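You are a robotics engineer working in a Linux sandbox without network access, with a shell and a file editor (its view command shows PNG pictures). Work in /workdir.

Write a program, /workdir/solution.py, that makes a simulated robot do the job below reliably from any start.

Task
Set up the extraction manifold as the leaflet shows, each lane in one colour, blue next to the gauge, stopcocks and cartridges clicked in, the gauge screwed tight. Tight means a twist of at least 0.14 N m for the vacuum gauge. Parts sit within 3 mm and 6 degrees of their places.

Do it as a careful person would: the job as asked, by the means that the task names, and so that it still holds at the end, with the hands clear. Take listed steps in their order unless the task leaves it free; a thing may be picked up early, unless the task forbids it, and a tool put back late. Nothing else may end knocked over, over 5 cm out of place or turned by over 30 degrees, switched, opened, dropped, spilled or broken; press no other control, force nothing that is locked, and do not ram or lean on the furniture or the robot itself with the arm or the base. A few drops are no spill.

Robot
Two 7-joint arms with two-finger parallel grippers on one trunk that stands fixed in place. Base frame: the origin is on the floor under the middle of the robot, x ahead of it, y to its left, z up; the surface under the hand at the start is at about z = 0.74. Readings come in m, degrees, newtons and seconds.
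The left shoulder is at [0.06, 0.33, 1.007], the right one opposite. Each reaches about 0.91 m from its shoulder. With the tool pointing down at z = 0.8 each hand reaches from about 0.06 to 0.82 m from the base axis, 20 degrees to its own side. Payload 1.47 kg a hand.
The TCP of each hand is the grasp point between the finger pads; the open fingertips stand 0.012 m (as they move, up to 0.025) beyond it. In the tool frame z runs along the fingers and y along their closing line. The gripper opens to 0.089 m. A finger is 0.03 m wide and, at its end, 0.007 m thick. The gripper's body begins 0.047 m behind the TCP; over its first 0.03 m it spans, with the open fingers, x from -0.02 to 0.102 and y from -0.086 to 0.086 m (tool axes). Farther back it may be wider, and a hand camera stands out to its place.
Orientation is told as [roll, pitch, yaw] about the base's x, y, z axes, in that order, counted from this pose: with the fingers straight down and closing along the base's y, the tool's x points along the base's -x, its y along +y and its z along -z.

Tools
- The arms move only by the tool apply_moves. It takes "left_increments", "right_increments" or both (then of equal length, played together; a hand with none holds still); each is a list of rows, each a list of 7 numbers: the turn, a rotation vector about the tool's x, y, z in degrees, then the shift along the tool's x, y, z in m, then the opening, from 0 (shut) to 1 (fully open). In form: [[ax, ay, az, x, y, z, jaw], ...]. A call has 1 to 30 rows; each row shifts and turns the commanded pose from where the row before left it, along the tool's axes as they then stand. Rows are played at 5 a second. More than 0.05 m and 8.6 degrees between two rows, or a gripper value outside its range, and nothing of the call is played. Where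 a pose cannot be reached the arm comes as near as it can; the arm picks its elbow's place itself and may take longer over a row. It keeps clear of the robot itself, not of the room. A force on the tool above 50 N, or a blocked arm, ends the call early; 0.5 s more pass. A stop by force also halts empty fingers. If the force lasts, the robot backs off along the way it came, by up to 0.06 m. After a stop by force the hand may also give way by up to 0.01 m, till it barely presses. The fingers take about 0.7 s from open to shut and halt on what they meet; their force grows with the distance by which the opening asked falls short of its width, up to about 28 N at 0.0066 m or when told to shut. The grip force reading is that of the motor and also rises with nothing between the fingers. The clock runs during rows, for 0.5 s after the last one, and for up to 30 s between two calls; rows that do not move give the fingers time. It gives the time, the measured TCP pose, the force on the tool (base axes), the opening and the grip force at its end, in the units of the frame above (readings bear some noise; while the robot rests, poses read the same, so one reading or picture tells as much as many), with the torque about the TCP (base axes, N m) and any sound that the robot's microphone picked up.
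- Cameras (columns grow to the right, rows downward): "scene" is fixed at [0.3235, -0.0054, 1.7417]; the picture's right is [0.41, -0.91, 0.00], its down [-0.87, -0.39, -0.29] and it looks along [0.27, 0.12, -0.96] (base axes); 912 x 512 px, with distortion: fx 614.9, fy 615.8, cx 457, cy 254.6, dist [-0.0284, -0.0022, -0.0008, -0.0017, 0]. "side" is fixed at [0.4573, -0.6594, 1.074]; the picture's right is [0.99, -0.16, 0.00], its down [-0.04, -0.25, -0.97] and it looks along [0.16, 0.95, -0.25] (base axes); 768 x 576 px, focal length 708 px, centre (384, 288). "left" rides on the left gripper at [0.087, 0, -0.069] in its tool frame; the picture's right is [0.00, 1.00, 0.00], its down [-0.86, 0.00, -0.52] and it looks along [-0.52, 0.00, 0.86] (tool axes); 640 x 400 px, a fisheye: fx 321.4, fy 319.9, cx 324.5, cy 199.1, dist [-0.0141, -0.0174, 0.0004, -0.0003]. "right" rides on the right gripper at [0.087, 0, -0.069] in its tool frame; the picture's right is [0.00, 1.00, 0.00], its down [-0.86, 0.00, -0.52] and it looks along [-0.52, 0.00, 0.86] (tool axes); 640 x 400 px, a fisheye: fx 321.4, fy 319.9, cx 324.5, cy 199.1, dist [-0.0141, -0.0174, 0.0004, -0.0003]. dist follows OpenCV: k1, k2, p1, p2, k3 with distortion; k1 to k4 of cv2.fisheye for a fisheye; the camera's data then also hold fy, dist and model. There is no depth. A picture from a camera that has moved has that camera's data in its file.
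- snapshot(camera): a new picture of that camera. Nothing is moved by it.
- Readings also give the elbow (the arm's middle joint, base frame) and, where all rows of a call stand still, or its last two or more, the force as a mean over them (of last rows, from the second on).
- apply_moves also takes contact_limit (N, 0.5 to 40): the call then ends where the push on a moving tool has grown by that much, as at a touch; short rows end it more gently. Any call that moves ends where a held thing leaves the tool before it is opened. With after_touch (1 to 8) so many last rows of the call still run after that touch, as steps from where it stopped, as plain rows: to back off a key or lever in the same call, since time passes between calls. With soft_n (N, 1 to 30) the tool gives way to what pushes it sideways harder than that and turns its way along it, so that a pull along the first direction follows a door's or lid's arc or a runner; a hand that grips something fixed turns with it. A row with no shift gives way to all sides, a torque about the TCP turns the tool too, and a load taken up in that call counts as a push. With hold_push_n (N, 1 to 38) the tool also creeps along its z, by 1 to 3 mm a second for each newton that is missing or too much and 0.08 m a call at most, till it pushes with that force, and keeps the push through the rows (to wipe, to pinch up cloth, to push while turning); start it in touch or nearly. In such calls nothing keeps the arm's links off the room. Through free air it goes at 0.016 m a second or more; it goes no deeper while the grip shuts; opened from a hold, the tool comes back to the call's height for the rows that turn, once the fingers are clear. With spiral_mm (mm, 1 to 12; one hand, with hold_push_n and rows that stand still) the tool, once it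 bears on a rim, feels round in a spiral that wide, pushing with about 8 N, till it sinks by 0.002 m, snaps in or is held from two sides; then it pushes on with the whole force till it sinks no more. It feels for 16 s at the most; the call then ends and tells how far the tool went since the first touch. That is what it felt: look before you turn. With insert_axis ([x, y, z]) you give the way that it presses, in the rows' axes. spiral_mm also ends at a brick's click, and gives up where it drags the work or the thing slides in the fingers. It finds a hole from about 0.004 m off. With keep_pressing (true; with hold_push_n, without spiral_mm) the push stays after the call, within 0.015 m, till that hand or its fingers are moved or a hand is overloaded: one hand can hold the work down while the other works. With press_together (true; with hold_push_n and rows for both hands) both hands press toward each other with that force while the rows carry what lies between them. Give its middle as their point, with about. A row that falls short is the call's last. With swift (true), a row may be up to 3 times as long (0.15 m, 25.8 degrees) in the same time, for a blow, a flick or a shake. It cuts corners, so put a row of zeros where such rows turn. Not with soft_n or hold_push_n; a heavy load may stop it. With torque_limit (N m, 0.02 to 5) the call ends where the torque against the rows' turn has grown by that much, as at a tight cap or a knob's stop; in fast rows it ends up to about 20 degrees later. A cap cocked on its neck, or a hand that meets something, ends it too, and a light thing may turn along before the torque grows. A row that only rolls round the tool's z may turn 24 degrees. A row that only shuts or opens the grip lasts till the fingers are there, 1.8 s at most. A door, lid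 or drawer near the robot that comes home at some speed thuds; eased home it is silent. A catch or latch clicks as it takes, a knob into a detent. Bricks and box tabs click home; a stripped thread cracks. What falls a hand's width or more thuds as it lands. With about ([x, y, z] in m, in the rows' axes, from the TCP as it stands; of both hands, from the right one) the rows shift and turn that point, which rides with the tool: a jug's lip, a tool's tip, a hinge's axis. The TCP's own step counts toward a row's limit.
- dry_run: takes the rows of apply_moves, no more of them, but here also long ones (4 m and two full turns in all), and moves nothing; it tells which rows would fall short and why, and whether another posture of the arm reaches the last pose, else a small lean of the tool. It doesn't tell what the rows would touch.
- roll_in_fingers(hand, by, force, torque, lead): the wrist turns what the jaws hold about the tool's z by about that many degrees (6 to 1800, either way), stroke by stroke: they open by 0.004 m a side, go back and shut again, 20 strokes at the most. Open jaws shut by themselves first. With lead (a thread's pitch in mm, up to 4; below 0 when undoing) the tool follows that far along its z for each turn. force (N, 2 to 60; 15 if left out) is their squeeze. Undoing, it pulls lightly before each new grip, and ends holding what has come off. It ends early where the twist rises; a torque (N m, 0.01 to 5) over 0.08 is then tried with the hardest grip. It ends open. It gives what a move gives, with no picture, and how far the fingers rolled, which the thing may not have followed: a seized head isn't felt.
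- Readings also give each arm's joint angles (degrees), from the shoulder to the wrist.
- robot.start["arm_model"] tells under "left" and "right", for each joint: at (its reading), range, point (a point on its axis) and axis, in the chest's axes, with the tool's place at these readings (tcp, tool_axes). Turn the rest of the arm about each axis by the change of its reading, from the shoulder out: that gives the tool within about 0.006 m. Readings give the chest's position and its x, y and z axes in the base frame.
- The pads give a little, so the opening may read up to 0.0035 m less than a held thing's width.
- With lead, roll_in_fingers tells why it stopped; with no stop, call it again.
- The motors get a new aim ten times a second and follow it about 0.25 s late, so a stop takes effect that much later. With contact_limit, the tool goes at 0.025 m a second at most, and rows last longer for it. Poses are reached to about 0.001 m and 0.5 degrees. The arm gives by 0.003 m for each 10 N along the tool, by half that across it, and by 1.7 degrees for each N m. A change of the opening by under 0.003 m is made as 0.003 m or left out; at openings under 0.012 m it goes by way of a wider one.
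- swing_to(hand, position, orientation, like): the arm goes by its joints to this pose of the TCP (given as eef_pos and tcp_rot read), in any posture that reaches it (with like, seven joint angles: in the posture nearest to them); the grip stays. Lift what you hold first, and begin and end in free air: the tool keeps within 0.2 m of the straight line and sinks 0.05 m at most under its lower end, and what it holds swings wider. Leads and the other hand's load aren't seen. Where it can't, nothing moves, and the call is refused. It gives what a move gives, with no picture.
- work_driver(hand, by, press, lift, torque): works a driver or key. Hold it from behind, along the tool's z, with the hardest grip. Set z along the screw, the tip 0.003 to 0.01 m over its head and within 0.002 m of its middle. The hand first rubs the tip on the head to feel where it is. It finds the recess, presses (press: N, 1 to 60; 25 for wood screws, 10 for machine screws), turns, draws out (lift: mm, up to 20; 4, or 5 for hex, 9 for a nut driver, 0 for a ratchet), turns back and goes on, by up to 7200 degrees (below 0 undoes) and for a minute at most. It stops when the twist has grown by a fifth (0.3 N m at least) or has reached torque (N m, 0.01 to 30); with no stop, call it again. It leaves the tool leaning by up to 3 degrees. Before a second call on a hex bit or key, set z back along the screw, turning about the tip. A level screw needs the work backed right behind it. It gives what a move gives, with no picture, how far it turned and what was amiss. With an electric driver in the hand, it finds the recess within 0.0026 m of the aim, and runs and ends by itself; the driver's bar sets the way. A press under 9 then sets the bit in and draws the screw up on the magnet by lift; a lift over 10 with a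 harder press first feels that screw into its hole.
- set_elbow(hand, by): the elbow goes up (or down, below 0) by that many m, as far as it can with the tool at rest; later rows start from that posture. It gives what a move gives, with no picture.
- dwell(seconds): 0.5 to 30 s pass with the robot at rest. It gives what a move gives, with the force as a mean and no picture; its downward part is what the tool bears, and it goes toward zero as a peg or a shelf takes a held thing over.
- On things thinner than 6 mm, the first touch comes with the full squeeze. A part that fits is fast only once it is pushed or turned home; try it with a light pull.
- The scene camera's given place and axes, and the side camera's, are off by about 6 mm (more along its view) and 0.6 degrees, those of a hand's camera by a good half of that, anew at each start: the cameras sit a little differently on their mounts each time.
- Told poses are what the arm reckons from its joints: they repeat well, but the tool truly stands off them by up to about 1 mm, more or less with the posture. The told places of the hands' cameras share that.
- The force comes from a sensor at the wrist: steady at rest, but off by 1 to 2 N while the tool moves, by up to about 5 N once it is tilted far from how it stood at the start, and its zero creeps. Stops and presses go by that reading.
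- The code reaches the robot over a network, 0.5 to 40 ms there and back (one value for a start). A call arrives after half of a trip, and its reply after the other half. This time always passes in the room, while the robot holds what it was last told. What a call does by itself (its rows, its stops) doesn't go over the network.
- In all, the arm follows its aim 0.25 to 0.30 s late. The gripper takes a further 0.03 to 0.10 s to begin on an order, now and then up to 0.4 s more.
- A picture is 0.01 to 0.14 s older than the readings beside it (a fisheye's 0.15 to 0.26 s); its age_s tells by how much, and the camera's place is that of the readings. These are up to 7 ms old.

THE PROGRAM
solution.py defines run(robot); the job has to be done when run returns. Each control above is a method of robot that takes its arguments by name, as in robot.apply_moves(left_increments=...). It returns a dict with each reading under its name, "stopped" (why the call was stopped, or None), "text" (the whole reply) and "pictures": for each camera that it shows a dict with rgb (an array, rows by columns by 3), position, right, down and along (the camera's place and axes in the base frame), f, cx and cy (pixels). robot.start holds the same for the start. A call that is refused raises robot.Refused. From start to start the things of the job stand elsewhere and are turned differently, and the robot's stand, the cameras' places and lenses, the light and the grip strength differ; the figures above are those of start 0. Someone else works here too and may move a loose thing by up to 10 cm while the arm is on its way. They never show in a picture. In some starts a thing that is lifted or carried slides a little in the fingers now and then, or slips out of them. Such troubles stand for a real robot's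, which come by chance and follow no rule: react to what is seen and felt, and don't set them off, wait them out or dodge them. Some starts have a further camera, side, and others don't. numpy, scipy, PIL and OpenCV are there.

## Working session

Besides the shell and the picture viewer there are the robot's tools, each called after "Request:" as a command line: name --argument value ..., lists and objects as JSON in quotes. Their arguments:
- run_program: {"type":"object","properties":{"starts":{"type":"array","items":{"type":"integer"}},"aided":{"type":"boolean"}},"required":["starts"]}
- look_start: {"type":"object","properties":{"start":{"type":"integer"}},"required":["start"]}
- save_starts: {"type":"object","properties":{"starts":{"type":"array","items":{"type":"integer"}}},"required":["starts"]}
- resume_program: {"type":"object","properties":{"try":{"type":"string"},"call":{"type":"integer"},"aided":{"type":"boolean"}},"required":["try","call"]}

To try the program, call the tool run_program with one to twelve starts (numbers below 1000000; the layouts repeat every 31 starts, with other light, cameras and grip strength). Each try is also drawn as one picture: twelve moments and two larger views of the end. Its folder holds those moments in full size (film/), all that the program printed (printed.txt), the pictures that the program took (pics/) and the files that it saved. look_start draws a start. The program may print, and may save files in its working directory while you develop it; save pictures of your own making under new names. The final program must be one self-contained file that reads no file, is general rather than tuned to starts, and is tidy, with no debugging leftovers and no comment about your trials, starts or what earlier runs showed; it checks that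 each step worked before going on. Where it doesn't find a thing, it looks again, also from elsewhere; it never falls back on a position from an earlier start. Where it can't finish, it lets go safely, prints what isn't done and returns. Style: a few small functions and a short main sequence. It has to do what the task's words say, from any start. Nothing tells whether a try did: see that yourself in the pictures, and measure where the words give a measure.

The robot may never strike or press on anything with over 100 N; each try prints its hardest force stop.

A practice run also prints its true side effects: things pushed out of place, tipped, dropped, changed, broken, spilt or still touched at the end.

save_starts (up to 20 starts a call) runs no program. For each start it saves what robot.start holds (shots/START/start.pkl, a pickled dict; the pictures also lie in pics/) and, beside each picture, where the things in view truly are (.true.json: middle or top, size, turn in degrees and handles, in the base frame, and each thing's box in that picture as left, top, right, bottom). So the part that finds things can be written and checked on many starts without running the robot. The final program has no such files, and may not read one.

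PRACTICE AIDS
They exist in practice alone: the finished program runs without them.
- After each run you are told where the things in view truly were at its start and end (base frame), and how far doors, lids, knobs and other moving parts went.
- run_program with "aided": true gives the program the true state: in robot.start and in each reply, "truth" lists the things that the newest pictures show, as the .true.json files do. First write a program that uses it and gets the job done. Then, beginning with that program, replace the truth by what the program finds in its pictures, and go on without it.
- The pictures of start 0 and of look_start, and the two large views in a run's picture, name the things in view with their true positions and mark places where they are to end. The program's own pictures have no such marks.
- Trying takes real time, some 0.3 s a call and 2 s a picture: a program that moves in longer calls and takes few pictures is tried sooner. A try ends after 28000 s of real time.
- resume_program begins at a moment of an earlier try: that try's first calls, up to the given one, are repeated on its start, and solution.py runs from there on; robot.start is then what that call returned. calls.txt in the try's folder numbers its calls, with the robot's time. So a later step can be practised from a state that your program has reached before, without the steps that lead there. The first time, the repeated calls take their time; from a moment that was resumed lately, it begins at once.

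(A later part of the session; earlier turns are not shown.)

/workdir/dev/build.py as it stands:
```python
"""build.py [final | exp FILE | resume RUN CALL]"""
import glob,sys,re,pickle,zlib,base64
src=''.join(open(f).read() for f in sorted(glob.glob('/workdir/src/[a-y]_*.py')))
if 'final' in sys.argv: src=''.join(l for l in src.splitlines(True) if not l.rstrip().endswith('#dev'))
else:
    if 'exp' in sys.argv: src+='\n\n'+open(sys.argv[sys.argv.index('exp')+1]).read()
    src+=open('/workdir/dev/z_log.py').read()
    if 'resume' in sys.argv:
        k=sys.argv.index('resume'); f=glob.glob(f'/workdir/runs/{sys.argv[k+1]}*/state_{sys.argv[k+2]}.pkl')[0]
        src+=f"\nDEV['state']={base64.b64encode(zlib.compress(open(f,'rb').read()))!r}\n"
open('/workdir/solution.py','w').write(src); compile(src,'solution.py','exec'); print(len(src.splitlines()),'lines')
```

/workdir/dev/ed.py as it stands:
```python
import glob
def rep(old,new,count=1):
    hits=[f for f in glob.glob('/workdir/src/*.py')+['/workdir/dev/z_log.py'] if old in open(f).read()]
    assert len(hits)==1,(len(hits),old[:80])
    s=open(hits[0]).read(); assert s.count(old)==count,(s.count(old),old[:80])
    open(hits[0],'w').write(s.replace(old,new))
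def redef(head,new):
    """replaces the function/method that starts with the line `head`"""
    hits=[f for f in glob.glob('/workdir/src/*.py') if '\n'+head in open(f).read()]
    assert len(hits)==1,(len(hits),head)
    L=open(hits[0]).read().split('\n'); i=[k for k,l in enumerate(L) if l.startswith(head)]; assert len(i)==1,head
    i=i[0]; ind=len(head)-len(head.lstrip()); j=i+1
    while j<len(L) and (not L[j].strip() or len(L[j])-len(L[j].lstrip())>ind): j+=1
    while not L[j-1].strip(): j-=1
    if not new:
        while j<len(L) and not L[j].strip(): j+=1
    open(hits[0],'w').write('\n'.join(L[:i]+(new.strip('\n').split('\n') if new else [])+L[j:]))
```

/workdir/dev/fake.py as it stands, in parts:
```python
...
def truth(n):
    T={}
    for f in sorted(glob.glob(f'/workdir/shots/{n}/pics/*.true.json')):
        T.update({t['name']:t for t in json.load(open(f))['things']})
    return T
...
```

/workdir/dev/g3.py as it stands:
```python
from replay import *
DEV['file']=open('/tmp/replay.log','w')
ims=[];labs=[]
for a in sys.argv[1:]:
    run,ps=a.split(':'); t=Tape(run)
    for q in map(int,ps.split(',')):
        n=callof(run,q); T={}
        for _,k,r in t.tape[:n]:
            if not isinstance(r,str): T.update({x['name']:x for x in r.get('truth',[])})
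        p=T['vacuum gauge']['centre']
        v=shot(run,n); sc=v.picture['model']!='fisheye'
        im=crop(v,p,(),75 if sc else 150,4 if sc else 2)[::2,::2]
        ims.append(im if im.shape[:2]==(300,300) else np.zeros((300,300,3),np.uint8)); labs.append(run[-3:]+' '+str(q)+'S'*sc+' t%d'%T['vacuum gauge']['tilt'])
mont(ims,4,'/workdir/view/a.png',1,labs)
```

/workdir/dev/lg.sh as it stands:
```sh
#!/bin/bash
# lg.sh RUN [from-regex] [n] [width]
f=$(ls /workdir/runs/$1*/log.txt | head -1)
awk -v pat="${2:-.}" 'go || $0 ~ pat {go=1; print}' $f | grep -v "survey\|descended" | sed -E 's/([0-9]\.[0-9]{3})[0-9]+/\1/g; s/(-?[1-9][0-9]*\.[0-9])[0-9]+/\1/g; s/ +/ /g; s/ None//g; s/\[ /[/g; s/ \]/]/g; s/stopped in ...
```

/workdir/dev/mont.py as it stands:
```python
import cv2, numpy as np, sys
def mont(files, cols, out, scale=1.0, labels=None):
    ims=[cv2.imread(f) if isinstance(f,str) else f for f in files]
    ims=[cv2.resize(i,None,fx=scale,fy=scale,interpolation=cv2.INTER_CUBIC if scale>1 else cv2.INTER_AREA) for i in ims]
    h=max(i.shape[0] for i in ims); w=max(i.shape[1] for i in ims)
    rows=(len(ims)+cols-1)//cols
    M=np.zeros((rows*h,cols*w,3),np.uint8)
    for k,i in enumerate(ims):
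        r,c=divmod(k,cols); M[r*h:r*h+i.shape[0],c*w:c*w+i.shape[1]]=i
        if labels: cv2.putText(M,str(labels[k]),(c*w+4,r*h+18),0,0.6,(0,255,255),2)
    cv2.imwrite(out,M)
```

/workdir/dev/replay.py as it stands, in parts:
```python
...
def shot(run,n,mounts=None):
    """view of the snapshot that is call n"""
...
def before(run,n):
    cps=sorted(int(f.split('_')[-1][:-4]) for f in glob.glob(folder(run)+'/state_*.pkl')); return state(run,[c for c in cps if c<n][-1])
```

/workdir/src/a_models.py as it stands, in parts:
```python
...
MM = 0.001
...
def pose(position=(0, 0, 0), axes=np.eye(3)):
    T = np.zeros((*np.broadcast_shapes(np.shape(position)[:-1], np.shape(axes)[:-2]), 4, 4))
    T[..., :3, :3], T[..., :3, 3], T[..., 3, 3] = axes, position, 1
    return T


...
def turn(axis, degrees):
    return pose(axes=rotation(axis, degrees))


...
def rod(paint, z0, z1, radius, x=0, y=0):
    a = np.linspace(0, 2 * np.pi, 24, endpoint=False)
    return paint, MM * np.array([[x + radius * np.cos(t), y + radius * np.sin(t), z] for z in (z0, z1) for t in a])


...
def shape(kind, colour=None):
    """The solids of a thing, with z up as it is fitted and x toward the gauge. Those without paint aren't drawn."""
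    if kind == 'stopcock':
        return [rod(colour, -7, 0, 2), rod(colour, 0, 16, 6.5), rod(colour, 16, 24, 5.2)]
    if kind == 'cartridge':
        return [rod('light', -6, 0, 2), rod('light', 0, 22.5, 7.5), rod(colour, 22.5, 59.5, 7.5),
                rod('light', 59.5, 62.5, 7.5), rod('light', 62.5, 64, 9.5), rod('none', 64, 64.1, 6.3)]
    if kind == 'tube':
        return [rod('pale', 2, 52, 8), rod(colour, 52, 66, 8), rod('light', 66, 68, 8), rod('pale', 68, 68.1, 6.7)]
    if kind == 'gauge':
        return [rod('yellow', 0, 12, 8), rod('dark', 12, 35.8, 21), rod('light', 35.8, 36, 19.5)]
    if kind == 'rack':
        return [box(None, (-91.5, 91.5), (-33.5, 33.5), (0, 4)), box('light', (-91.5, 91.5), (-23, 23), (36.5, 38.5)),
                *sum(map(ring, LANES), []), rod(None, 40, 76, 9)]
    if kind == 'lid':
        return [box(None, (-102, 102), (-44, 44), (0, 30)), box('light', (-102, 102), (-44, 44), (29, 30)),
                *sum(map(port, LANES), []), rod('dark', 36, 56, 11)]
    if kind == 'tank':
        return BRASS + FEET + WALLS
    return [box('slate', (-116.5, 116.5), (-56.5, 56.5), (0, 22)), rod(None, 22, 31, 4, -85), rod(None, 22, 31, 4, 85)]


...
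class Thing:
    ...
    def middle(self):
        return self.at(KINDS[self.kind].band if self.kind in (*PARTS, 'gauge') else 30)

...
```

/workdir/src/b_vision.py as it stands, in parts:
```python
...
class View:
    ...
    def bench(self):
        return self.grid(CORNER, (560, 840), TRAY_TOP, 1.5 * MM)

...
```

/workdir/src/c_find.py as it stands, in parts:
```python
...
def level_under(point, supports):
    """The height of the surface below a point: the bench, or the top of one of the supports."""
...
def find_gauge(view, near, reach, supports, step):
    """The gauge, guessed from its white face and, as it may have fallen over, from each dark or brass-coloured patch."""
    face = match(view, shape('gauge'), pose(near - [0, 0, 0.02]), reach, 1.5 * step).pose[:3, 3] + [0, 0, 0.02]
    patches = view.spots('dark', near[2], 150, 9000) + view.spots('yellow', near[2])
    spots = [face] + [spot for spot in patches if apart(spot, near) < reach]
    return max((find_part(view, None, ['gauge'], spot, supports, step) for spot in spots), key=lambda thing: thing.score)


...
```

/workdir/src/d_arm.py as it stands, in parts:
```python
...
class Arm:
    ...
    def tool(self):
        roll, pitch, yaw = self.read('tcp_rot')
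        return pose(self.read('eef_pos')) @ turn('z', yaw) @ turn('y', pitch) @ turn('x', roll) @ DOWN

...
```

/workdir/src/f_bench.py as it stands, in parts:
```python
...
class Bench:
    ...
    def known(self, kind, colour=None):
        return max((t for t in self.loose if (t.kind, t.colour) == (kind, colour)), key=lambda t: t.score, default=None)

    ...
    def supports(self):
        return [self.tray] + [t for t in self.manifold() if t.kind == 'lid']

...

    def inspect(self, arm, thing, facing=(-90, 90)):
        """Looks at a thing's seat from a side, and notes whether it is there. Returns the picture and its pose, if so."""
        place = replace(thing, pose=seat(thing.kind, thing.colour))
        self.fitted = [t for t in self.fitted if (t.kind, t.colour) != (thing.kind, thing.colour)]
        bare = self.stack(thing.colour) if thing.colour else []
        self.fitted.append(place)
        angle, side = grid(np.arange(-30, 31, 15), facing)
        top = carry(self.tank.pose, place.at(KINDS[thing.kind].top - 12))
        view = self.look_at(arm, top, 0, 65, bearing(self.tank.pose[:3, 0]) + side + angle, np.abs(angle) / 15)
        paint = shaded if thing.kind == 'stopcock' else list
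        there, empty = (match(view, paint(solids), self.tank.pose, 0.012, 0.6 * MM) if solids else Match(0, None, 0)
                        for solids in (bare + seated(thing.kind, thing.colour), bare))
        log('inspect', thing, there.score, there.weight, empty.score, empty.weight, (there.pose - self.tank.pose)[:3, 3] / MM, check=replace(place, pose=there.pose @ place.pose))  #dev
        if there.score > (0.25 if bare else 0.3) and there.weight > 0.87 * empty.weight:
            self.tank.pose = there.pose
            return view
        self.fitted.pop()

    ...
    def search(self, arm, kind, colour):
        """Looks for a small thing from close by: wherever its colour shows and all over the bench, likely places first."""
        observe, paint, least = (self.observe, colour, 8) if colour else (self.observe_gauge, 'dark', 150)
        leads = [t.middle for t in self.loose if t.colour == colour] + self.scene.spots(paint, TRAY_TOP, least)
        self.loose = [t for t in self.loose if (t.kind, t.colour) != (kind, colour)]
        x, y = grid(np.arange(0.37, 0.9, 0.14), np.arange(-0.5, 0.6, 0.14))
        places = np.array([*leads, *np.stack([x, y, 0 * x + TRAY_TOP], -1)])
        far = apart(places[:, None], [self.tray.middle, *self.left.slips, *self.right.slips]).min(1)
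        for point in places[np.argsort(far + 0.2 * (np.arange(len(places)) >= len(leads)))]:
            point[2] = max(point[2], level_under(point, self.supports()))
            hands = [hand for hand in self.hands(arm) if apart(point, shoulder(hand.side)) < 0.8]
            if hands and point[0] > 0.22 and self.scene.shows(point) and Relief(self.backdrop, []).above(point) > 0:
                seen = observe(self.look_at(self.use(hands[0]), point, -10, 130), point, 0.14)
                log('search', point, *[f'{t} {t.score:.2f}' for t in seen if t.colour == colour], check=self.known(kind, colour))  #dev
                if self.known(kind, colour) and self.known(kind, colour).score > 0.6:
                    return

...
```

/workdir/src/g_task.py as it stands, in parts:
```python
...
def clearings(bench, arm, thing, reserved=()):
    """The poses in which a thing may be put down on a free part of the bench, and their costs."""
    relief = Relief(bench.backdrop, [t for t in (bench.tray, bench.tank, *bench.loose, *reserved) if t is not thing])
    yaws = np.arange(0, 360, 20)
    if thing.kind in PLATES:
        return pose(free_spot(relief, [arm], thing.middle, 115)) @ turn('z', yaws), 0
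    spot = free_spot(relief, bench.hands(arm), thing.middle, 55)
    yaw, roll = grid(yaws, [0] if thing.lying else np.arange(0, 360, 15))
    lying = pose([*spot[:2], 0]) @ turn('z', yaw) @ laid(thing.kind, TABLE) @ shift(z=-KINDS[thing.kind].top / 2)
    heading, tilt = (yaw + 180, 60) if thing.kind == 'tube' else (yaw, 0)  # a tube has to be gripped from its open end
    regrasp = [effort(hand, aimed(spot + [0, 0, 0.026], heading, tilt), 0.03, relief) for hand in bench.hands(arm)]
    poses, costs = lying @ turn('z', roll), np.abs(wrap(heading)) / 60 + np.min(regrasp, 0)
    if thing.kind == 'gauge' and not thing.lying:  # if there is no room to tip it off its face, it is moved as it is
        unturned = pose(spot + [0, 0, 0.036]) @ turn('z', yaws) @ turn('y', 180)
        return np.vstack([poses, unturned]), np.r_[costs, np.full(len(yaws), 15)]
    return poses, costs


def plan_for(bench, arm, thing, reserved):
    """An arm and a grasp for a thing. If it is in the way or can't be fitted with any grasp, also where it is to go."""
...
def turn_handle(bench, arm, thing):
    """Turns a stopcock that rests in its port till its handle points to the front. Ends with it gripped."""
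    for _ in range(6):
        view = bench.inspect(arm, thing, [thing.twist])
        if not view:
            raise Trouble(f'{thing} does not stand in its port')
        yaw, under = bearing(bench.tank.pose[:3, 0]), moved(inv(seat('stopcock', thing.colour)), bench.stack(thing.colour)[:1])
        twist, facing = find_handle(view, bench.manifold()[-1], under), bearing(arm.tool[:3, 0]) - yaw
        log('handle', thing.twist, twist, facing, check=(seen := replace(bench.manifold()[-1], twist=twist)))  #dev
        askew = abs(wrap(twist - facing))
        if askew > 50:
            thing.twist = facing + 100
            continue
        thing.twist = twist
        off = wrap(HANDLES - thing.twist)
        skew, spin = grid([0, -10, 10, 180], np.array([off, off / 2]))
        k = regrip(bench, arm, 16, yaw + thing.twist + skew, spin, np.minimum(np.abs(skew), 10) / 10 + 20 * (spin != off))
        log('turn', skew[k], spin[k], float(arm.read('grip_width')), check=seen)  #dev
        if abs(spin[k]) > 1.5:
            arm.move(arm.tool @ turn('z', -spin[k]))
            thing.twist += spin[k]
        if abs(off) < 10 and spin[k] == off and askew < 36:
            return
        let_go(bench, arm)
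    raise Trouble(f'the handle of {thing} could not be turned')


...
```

```bash
cd /workdir; dev/lg.sh 036_start108 "===== the gauge" 300 130 | grep -v "measure\|inspect\|lifted\|=====" | tail -n +8 | head -12; echo; dev/lg.sh 036_start109 "===== the blue stopcock" 44 175; echo;  dev/lg.sh 036_start112 "===== the gauge" 300 130 | grep "DROP\|search\|FITTED\|TROUBLE\|make room" | awk '/search/{n++; if(n>3 && n%8) next} {print}' | cut -c1-120
```

```text
 354 #206 p34 gripped gauge 0.042 0.042 0.054
 355 #208 p34 TEST DROP gauge [0.478 -0.044 0.899]
 355 #208 p34 TROUBLE gauge slipped out of fingers 
 379 #217 p36 awkward gauge inf [err [0. -0.9 -0.5] tilt 48]
 385 #221 p37 awkward gauge inf [err [0.9 -0.3 -0.5] tilt 48]
 389 #224 p38 awkward gauge inf [err [1.7 -0.3 -0.5] tilt 48]
 393 #227 p39 awkward gauge inf [err [1.3 -0.2 -0.5] tilt 48]
 404 #233 p40 awkward gauge inf [err [0.8 -0.4 -0.5] tilt 48]
 410 #236 p41 awkward gauge inf [err [-0.5 0.3 -0.5] tilt 48]
 415 #239 p42 awkward gauge inf [err [1.6 -0.3 -0.5] tilt 48]
 419 #242 p43 awkward gauge inf [err [1.5 -0.2 -0.5] tilt 48]
 431 #248 p44 TROUBLE gauge could not be picked up 

 760 #402 p57 ===== blue stopcock
 760 #402 p57 awkward blue stopcock 32.8 [err [-0.5 -0.3 0.9]]
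 766 #406 p58 make room blue stopcock 32.8 32.8 12 [err [-0.4 -0.2 0.9]]
 786 #410 p59 hover blue stopcock 32.8 False ((0.825), ([-0.221, 0.189, 0.]), 280) [err [-0.6 0. 0.9]]
 786 #410 p59 plan right 32.4 aside 0.035 [0. 0.9 0.3] [0. 0.3 -0.9]
 793 #413 p59 gripped blue stopcock 0.021 0.013 0.035
 795 #414 p59 lifted 0.021 [err [1.1 3.3 0.4] tilt 89]
 804 #417 p59 put down [0.612 0.044 0.2] [err [2.5 -2.3 -0.1] tilt 89]
 810 #422 p60 hover blue stopcock 2.7 False ((0.816), ([-1.9, 1.4, 0.]), 280) [err [-0.4 -0.3 0.9]]
 810 #422 p60 plan right 2.6 direct 0.032 [1. -0.3 -0.] [-0. 0. -1.]
 817 #425 p60 gripped blue stopcock 0.020 0.020 0.032
 819 #426 p60 lifted 0.020 [err [-0.6 0.3 0.]]
 824 #430 p61 measure stopcock 2 2 2 [0.309 0.956 0.1] [err [-0.3 -1.9 0.1] yaw -0.1]
 832 #435 p61 lower [-0.852 0.338 5.0] TOUCH [-1. -0.9 2.4] [err [-0.9 0.6 0.1] yaw -16.2 tilt 1]
 833 #436 p61 lower [-0.052 0.338 5.3] TOUCH [-0.8 -1.6 2.2] [err [-1.2 0.6 0.5] yaw -16.0 tilt 1]
 843 #437 p61 text: ['right tool went since first touch: [-0.003, 0.002, -0.004]', 'SANK']
 843 #437 p61 lower [-3.8 3.2 0.262] SANK [-1.4 -2.1 3.5] [err [-1.6 1.4 -0.2] yaw -25.8 tilt 1]
 850 #443 p62 inspect blue stopcock 0.597 0.008 0.914 0.010 [-0.149 3.2 0.] [err [1.9 0.5 -1.] yaw -25.8]
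 850 #443 p62 TROUBLE blue stopcock does not stand in its port 
 850 #443 p62 ===== blue stopcock
 860 #450 p64 inspect blue stopcock 0.866 0.012 0.806 0.009 [0.726 3.2 0.] [err [1.3 -0.5 -1.] yaw -25.4]
 865 #454 p65 inspect blue stopcock 0.639 0.009 0.947 0.010 [0.45 0.854 0.] [err [1.8 0.3 -1.] yaw -25.4]
 865 #454 p65 TROUBLE blue stopcock does not stand in its port 
 865 #454 p65 ===== blue stopcock
 875 #461 p67 inspect blue stopcock 0.860 0.012 0.807 0.009 [1.4 3.1 0.] [err [1.6 -0.5 -1.] yaw -25.8]
 879 #465 p68 inspect blue stopcock 0.655 0.009 0.903 0.010 [0.324 0.795 0.] [err [1.9 0.3 -1.] yaw -25.8]
 879 #465 p68 handle 177.3 204.9 177.4 [err [0.3 0.6 -1.] yaw 1.8]
 885 #469 p68 turn 0 65.0 0.013 [err [-0.7 0.6 -1.] yaw 6.8 tilt 1]
 892 #475 p69 inspect blue stopcock 0.797 0.011 0.841 0.009 [0.392 -1.4 0.] [err [-0.1 -0.1 -1.] yaw 4.9]
 892 #475 p69 handle 270.0 263.5 240.1 [err [0. 0.2 -1.] yaw -1.6]
 898 #479 p69 turn 0 6.4 0.013 [err [0. 0.2 -1.] yaw -0.6]
 902 #481 p69 press [0.456 -0.088 0.89] [-8.3 -4.9 19.9] heard: snap
 908 #486 p70 inspect blue stopcock 0.762 0.011 0.764 0.008 [-0.297 0.466 0.] [err [-0.4 0.4 0.] yaw -1.1]
 908 #486 p70 FITTED blue stopcock [err [-0.4 0.4 0.] yaw -1.1]
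 908 #486 p70 ===== red stopcock
 913 #490 p71 hover red stopcock 4.5 False ((0.808), ([-1.9, 5.1, 0.]), (182.6)) [err [0.9 -0.7 0.5] yaw 5.7]
 913 #490 p71 plan right 3.5 direct 0.025 [0.9 0.3 -0.2] [-0.2 -0.1 -1.]
 919 #493 p71 gripped red stopcock 0.013 0.013 0.025
 921 #494 p71 lifted 0.013 [err [-0. -0.7 0.1] yaw 5.7]
 924 #498 p72 measure stopcock 1 1 1 [0.811 -0.621 0.] [err [-1.2 -0.4 0.] yaw -0.1]
 930 #502 p72 lower [0.337 0.571 4.3] TOUCH [-0.1 -0.2 0.6] [err [0.3 -0.7 0.2] yaw 5.6]
 932 #503 p72 lower [0.537 0.471 0.6] [-1.1 -1.7 8.6] [err [0.3 -0.6 -0.4] yaw 5.5]
 940 #509 p73 inspect red stopcock 0.822 0.012 0.838 0.009 [0.273 0.783 0.] [err [0.1 -0.5 -1.] yaw 5.5]
 940 #509 p73 handle 272.6 268.4 242.4 [err [0.2 -0.2 -1.] yaw 1.4]

 315 #187 p31 TEST DROP gauge [0.467 -0.015 0.899]
 315 #187 p31 TROUBLE gauge slipped out of fingers 
 356 #207 p36 search [0.404 -0.043 0.762]
 361 #210 p37 search [0.666 -0.146 0.761]
 365 #213 p38 search [0.697 -0.108 0.762]
 390 #228 p43 search [0.37 -0.08 0.762] gauge 0.42 [err [0.6 0.5 0.] tilt 180]
 429 #255 p51 search [0.51 0.2 0.762] [err [0.6 0.5 0.] tilt 180]
 470 #286 p59 search [0.79 0.2 0.762] [err [0.6 0.5 0.] tilt 180]
 524 #319 p67 search [0.79 0.34 0.762] [err [0.6 0.5 0.] tilt 180]
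 620 #374 p75 TEST DROP gauge [0.462 0.035 0.923]
 620 #374 p75 TROUBLE gauge slipped out of fingers 
 823 #431 p81 FITTED gauge [err [-0.9 -0.3 2.]]
 891 #476 p86 FITTED green stopcock [err [-0.6 0.2 0.] yaw 1.1]
 897 #480 p87 make room yellow stopcock 33.2 33.2 18 [err [0. -0.2 0.9]]
 1008 #540 p93 FITTED yellow stopcock [err [-0.6 -0.2 0.] yaw 1.3]
 1081 #587 p98 FITTED blue stopcock [err [-1.1 0.3 0.] yaw 2.2]
 1086 #591 p99 make room red stopcock 48.9 40.4 (([-0.001, 0.02 , 0.]),) 14 [err [0.3 -0.2 0.9]]
 1129 #611 p103 make room red stopcock 32.5 32.5 12 [err [-0.2 -0.3 0.9]]
 1244 #672 p109 FITTED red stopcock [err [-1. 0.3 0.] yaw -0.0]
 1250 #676 p110 make room blue cartridge 31.3 31.3 13 [err [0.5 0.2 0.5] tilt 88]
 1322 #714 p114 FITTED blue cartridge [err [1. 0.2 1.5]]
 1356 #737 p117 FITTED green cartridge [err [0.4 1.6 1.5] tilt 2]
 1396 #763 p120 FITTED yellow cartridge [err [1.4 -0. 1.5]]
 1437 #788 p123 FITTED red cartridge [err [1.3 -0.1 1.5] tilt 2]
```

```bash
cd /workdir/dev; python3 g3.py 036_start108:35,36,37,38 036_start109:62,64,65,68 036_start112:32,33,43,44
```

```text
(no output)
```

View /workdir/view/a.png

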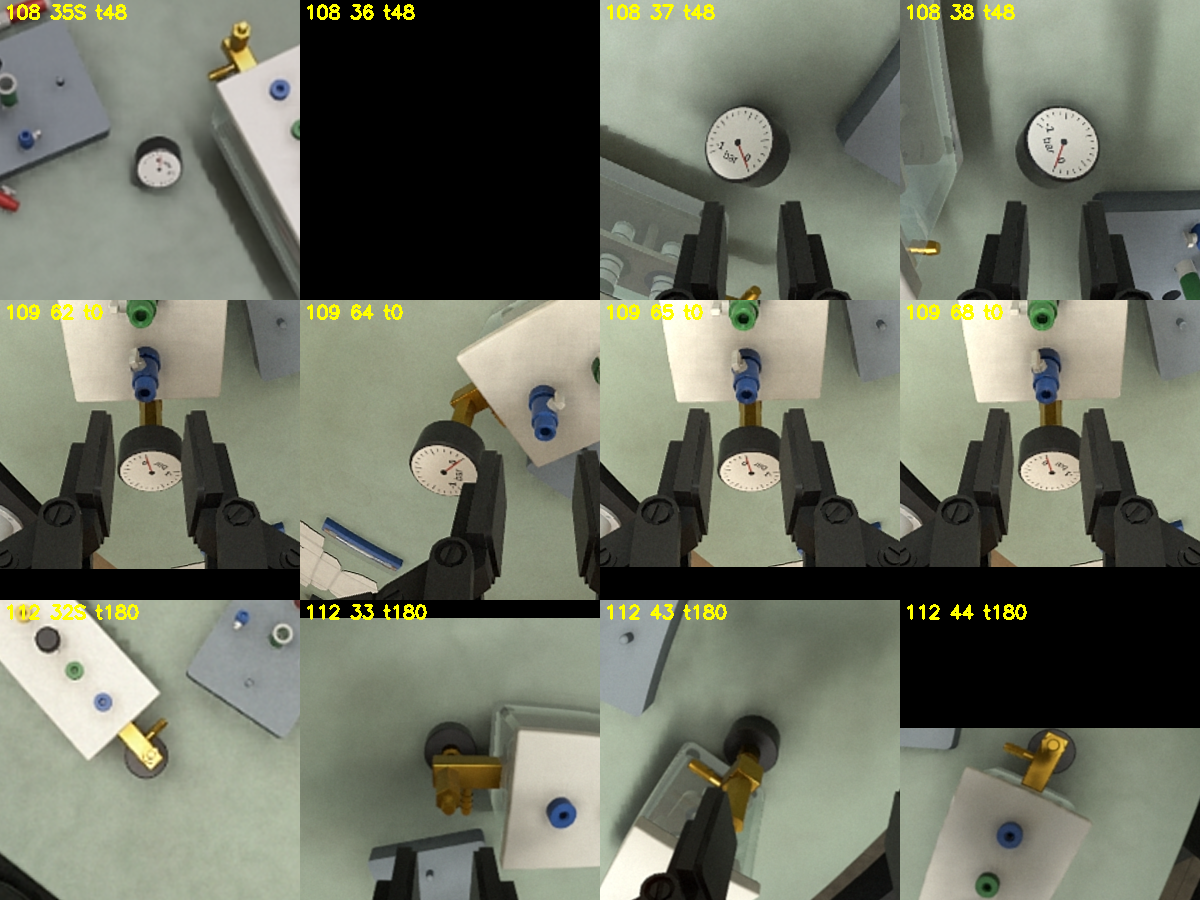

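```bash
cd /workdir/dev; python3 - <<'E'
from ed import *
rep("""    if thing.kind == 'gauge' and not thing.lying:  # if there is no room to tip it off its face, it is moved as it is
        unturned = pose(spot + [0, 0, 0.036]) @ turn('z', yaws) @ turn('y', 180)
        return np.vstack([poses, unturned]), np.r_[costs, np.full(len(yaws), 15)]
""","""    if thing.kind == 'gauge':  # if there is no room to tip it onto its side, it is moved as it is
        underneath = pose([*thing.middle[:2], level_under(thing.middle, bench.supports())])
        return np.vstack([poses, pose(spot) @ turn('z', yaws) @ inv(underneath) @ thing.pose]), np.r_[costs, 0 * yaws + 15]
""")
rep("def inspect(self, arm, thing, facing=(-90, 90)):","def inspect(self, arm, thing, facing=(-90, 90), strictness=0.87):")
rep("there.weight > 0.87 * empty.weight","there.weight > strictness * empty.weight")
rep("""        view = bench.inspect(arm, thing, [thing.twist])
""","""        view = bench.inspect(arm, thing, [thing.twist], 0.6)  # the grip will tell for sure
""")
rep("return [rod('yellow', 0, 12, 8), rod('dark', 12, 35.8, 21), rod('light', 35.8, 36, 19.5)]","return [rod('dark', 0, 0.1, 4.5), rod('yellow', 0, 12, 8), rod('dark', 12, 35.8, 21), rod('light', 35.8, 36, 19.5)]")
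E
cat > g4.py <<'E'
from replay import *
for run,n in (('036_start108',221),):
    b=before(run,n+1); v=shot(run,n); g=find_gauge(v,np.array(v.truth['vacuum gauge']['centre']),0.04,b.supports(),0.5*MM)
    b.loose=[t for t in b.loose if t.kind!='gauge']+[g]
    hand,plan,goals=plan_for(b,b.right,g,()); print(run,hand.name,plan.cost,plan.width,plan.tool if plan.tool is None else plan.tool[:3,:3].round(2),g.pose[:3,2],goals is not None)
E
python3 g4.py; python3 g2.py 032_start4 035_start10 036_start112
```

```text
036_start108 right 44.59879041915816 0.042 [[ 0.82  0.57 -0.  ]
 [ 0.57 -0.82 -0.  ]
 [-0.    0.   -1.  ]] [0.314 0.674 0.669] True
032_start4 S3 0.98 8.1 t0/0 | h35 0.67 0.5 t0/0 | S45 0.79 1.1 t180/180 | h49 0.60 0.3 t180/180 | h52 0.58 0.4 t180/180 | h55 0.62 0.4 t180/180 0.6s
035_start100 S5 0.92 17.4 t0/0 | h198 0.65 0.4 t0/0 | S208 0.82 15.5 t48/0 | h212 0.46 1.7 t0/0 | h218 0.73 1.0 t0/0 | S226 0.78 1.5 t180/180 | h230 0.22 0.5 t48/180 | h234 0.62 0.8 t180/180 | h237 0.63 0.8 t180/180 | h241 0.59 1.1 t180/180 | h247 0.61 1.2 t180/180 | h250 0.61 1.0 t180/180 | h253 0.61 1.0 t180/180 | h257 0.58 1.0 t180/180 | h272 0.22 1.0 t48/180 | h276 0.63 0.9 t180/180 | h279 0.62 0.7 t180/180 | h283 0.59 1.1 t180/180 | h289 0.61 1.3 t180/180 | h292 0.63 0.8 t180/180 | h295 0.62 0.9 t180/180 | h299 0.56 1.1 t180/180 | h314 0.22 0.9 t48/180 | h318 0.62 1.0 t180/180 | h321 0.62 0.9 t180/180 | h325 0.57 1.0 t180/180 | h331 0.62 1.2 t180/180 | h334 0.62 0.8 t180/180 | h337 0.63 0.9 t180/180 | h341 0.57 1.1 t180/180 | h356 0.21 0.7 t48/180 | h360 0.62 0.8 t180/180 | h363 0.63 1.0 t180/180 | h367 0.57 1.2 t180/180 | h373 0.61 1.0 t180/180 | h376 0.62 0.7 t180/180 | h379 0.61 0.7 t180/180 | h383 0.58 1.1 t180/180 | h398 0.23 0.8 t48/180 | h402 0.63 1.0 t180/180 | h405 0.61 0.7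 t180/180 | h409 0.58 1.0 t180/180 | h415 0.62 1.3 t180/180 | h418 0.61 0.9 t180/180 | h421 0.62 0.8 t180/180 | h425 0.57 1.0 t180/180 0.6s
035_start102 S5 0.98 10.6 t0/0 | h210 0.81 0.7 t0/0 | S221 0.97 2.5 t0/0 | h227 0.82 0.7 t0/0 | S238 0.58 1.6 t180/180 | h241 0.19 147.8 t48/180 | h245 0.53 0.8 t180/180 | h248 0.51 0.6 t180/180 | h251 0.55 0.7 t180/180 | h257 0.51 0.2 t180/180 | h260 0.53 0.7 t180/180 | h264 0.52 0.7 t180/180 | h267 0.55 0.7 t180/180 | h281 0.18 148.0 t48/180 | h285 0.53 0.8 t180/180 | h288 0.52 0.7 t180/180 | h291 0.54 0.6 t180/180 | h297 0.51 0.3 t180/180 | h300 0.56 0.8 t180/180 | h304 0.50 0.7 t180/180 | h307 0.54 0.8 t180/180 | h321 0.19 147.9 t48/180 | h325 0.53 0.8 t180/180 | h328 0.52 0.7 t180/180 | h331 0.55 0.7 t180/180 | h337 0.51 0.5 t180/180 | h340 0.55 0.6 t180/180 | h344 0.50 0.6 t180/180 | h347 0.54 0.8 t180/180 | h361 0.18 147.9 t48/180 | h365 0.53 0.7 t180/180 | h368 0.52 0.8 t180/180 | h371 0.54 0.6 t180/180 | h528 0.41 47.4 t48/180 | h531 0.51 0.4 t180/180 | h534 0.53 0.4 t180/180 | h548 0.19 147.5 t48/180 | h552 0.48 1.0 t180/180 | h555 0.52 0.7 t180/180 | h558 0.55 0.7 t180/180 | h564 0.53 0.2 t180/180 | h567 0.51 0.7 t180/180 | h571 0.50 0.5 t180/180 | h574 0.55 0.4 t180/180 0.9s
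035_start105 S4 1.00 10.2 t0/0 | h167 0.70 1.2 t0/0 | S178 0.71 2.5 t90/90 | h186 0.49 1.6 t90/90 | S195 0.75 2.4 t90/90 | h203 0.54 1.2 t90/90 | S212 0.78 1.6 t90/90 | h220 0.53 0.9 t90/90 | h233 0.64 1.5 t90/90 | S243 0.77 1.9 t90/90 | h252 0.57 0.4 t90/90 | h270 0.48 1.3 t90/90 | h282 0.67 1.6 t90/90 | S292 0.52 4.1 t180/180 | h300 0.51 0.3 t180/180 | h313 0.61 1.2 t90/90 0.5s
036_start112 S5 0.99 7.1 t0/0 | h182 0.66 0.3 t0/0 | S193 0.48 4.0 t48/180 | h351 0.32 0.4 t180/180 | h369 0.55 1.1 t90/90 | S380 0.86 2.3 t180/180 | h390 0.51 0.6 t180/180 | h404 0.56 2.0 t90/90 0.5s
```

```bash
cd /workdir/dev; python3 - <<'E'
from ed import *
rep("[rod('dark', 0, 0.1, 4.5), rod('yellow', 0, 12, 8),","[rod('yellow', 0, 12, 8),")
rep("observe, paint, least = (self.observe, colour, 8) if colour else (self.observe_gauge, 'dark', 150)","observe, paint, least, sure = (self.observe, colour, 8, 0.6) if colour else (self.observe_gauge, 'dark', 150, 0.48)")
rep("self.known(kind, colour).score > 0.6:","self.known(kind, colour).score > sure:")
E
cd ..; python3 dev/build.py; rm -rf runs/034_* runs/035_* runs/00[3-9]_*/pics runs/01*/pics runs/01*/film
```

```text
1687 lines
```

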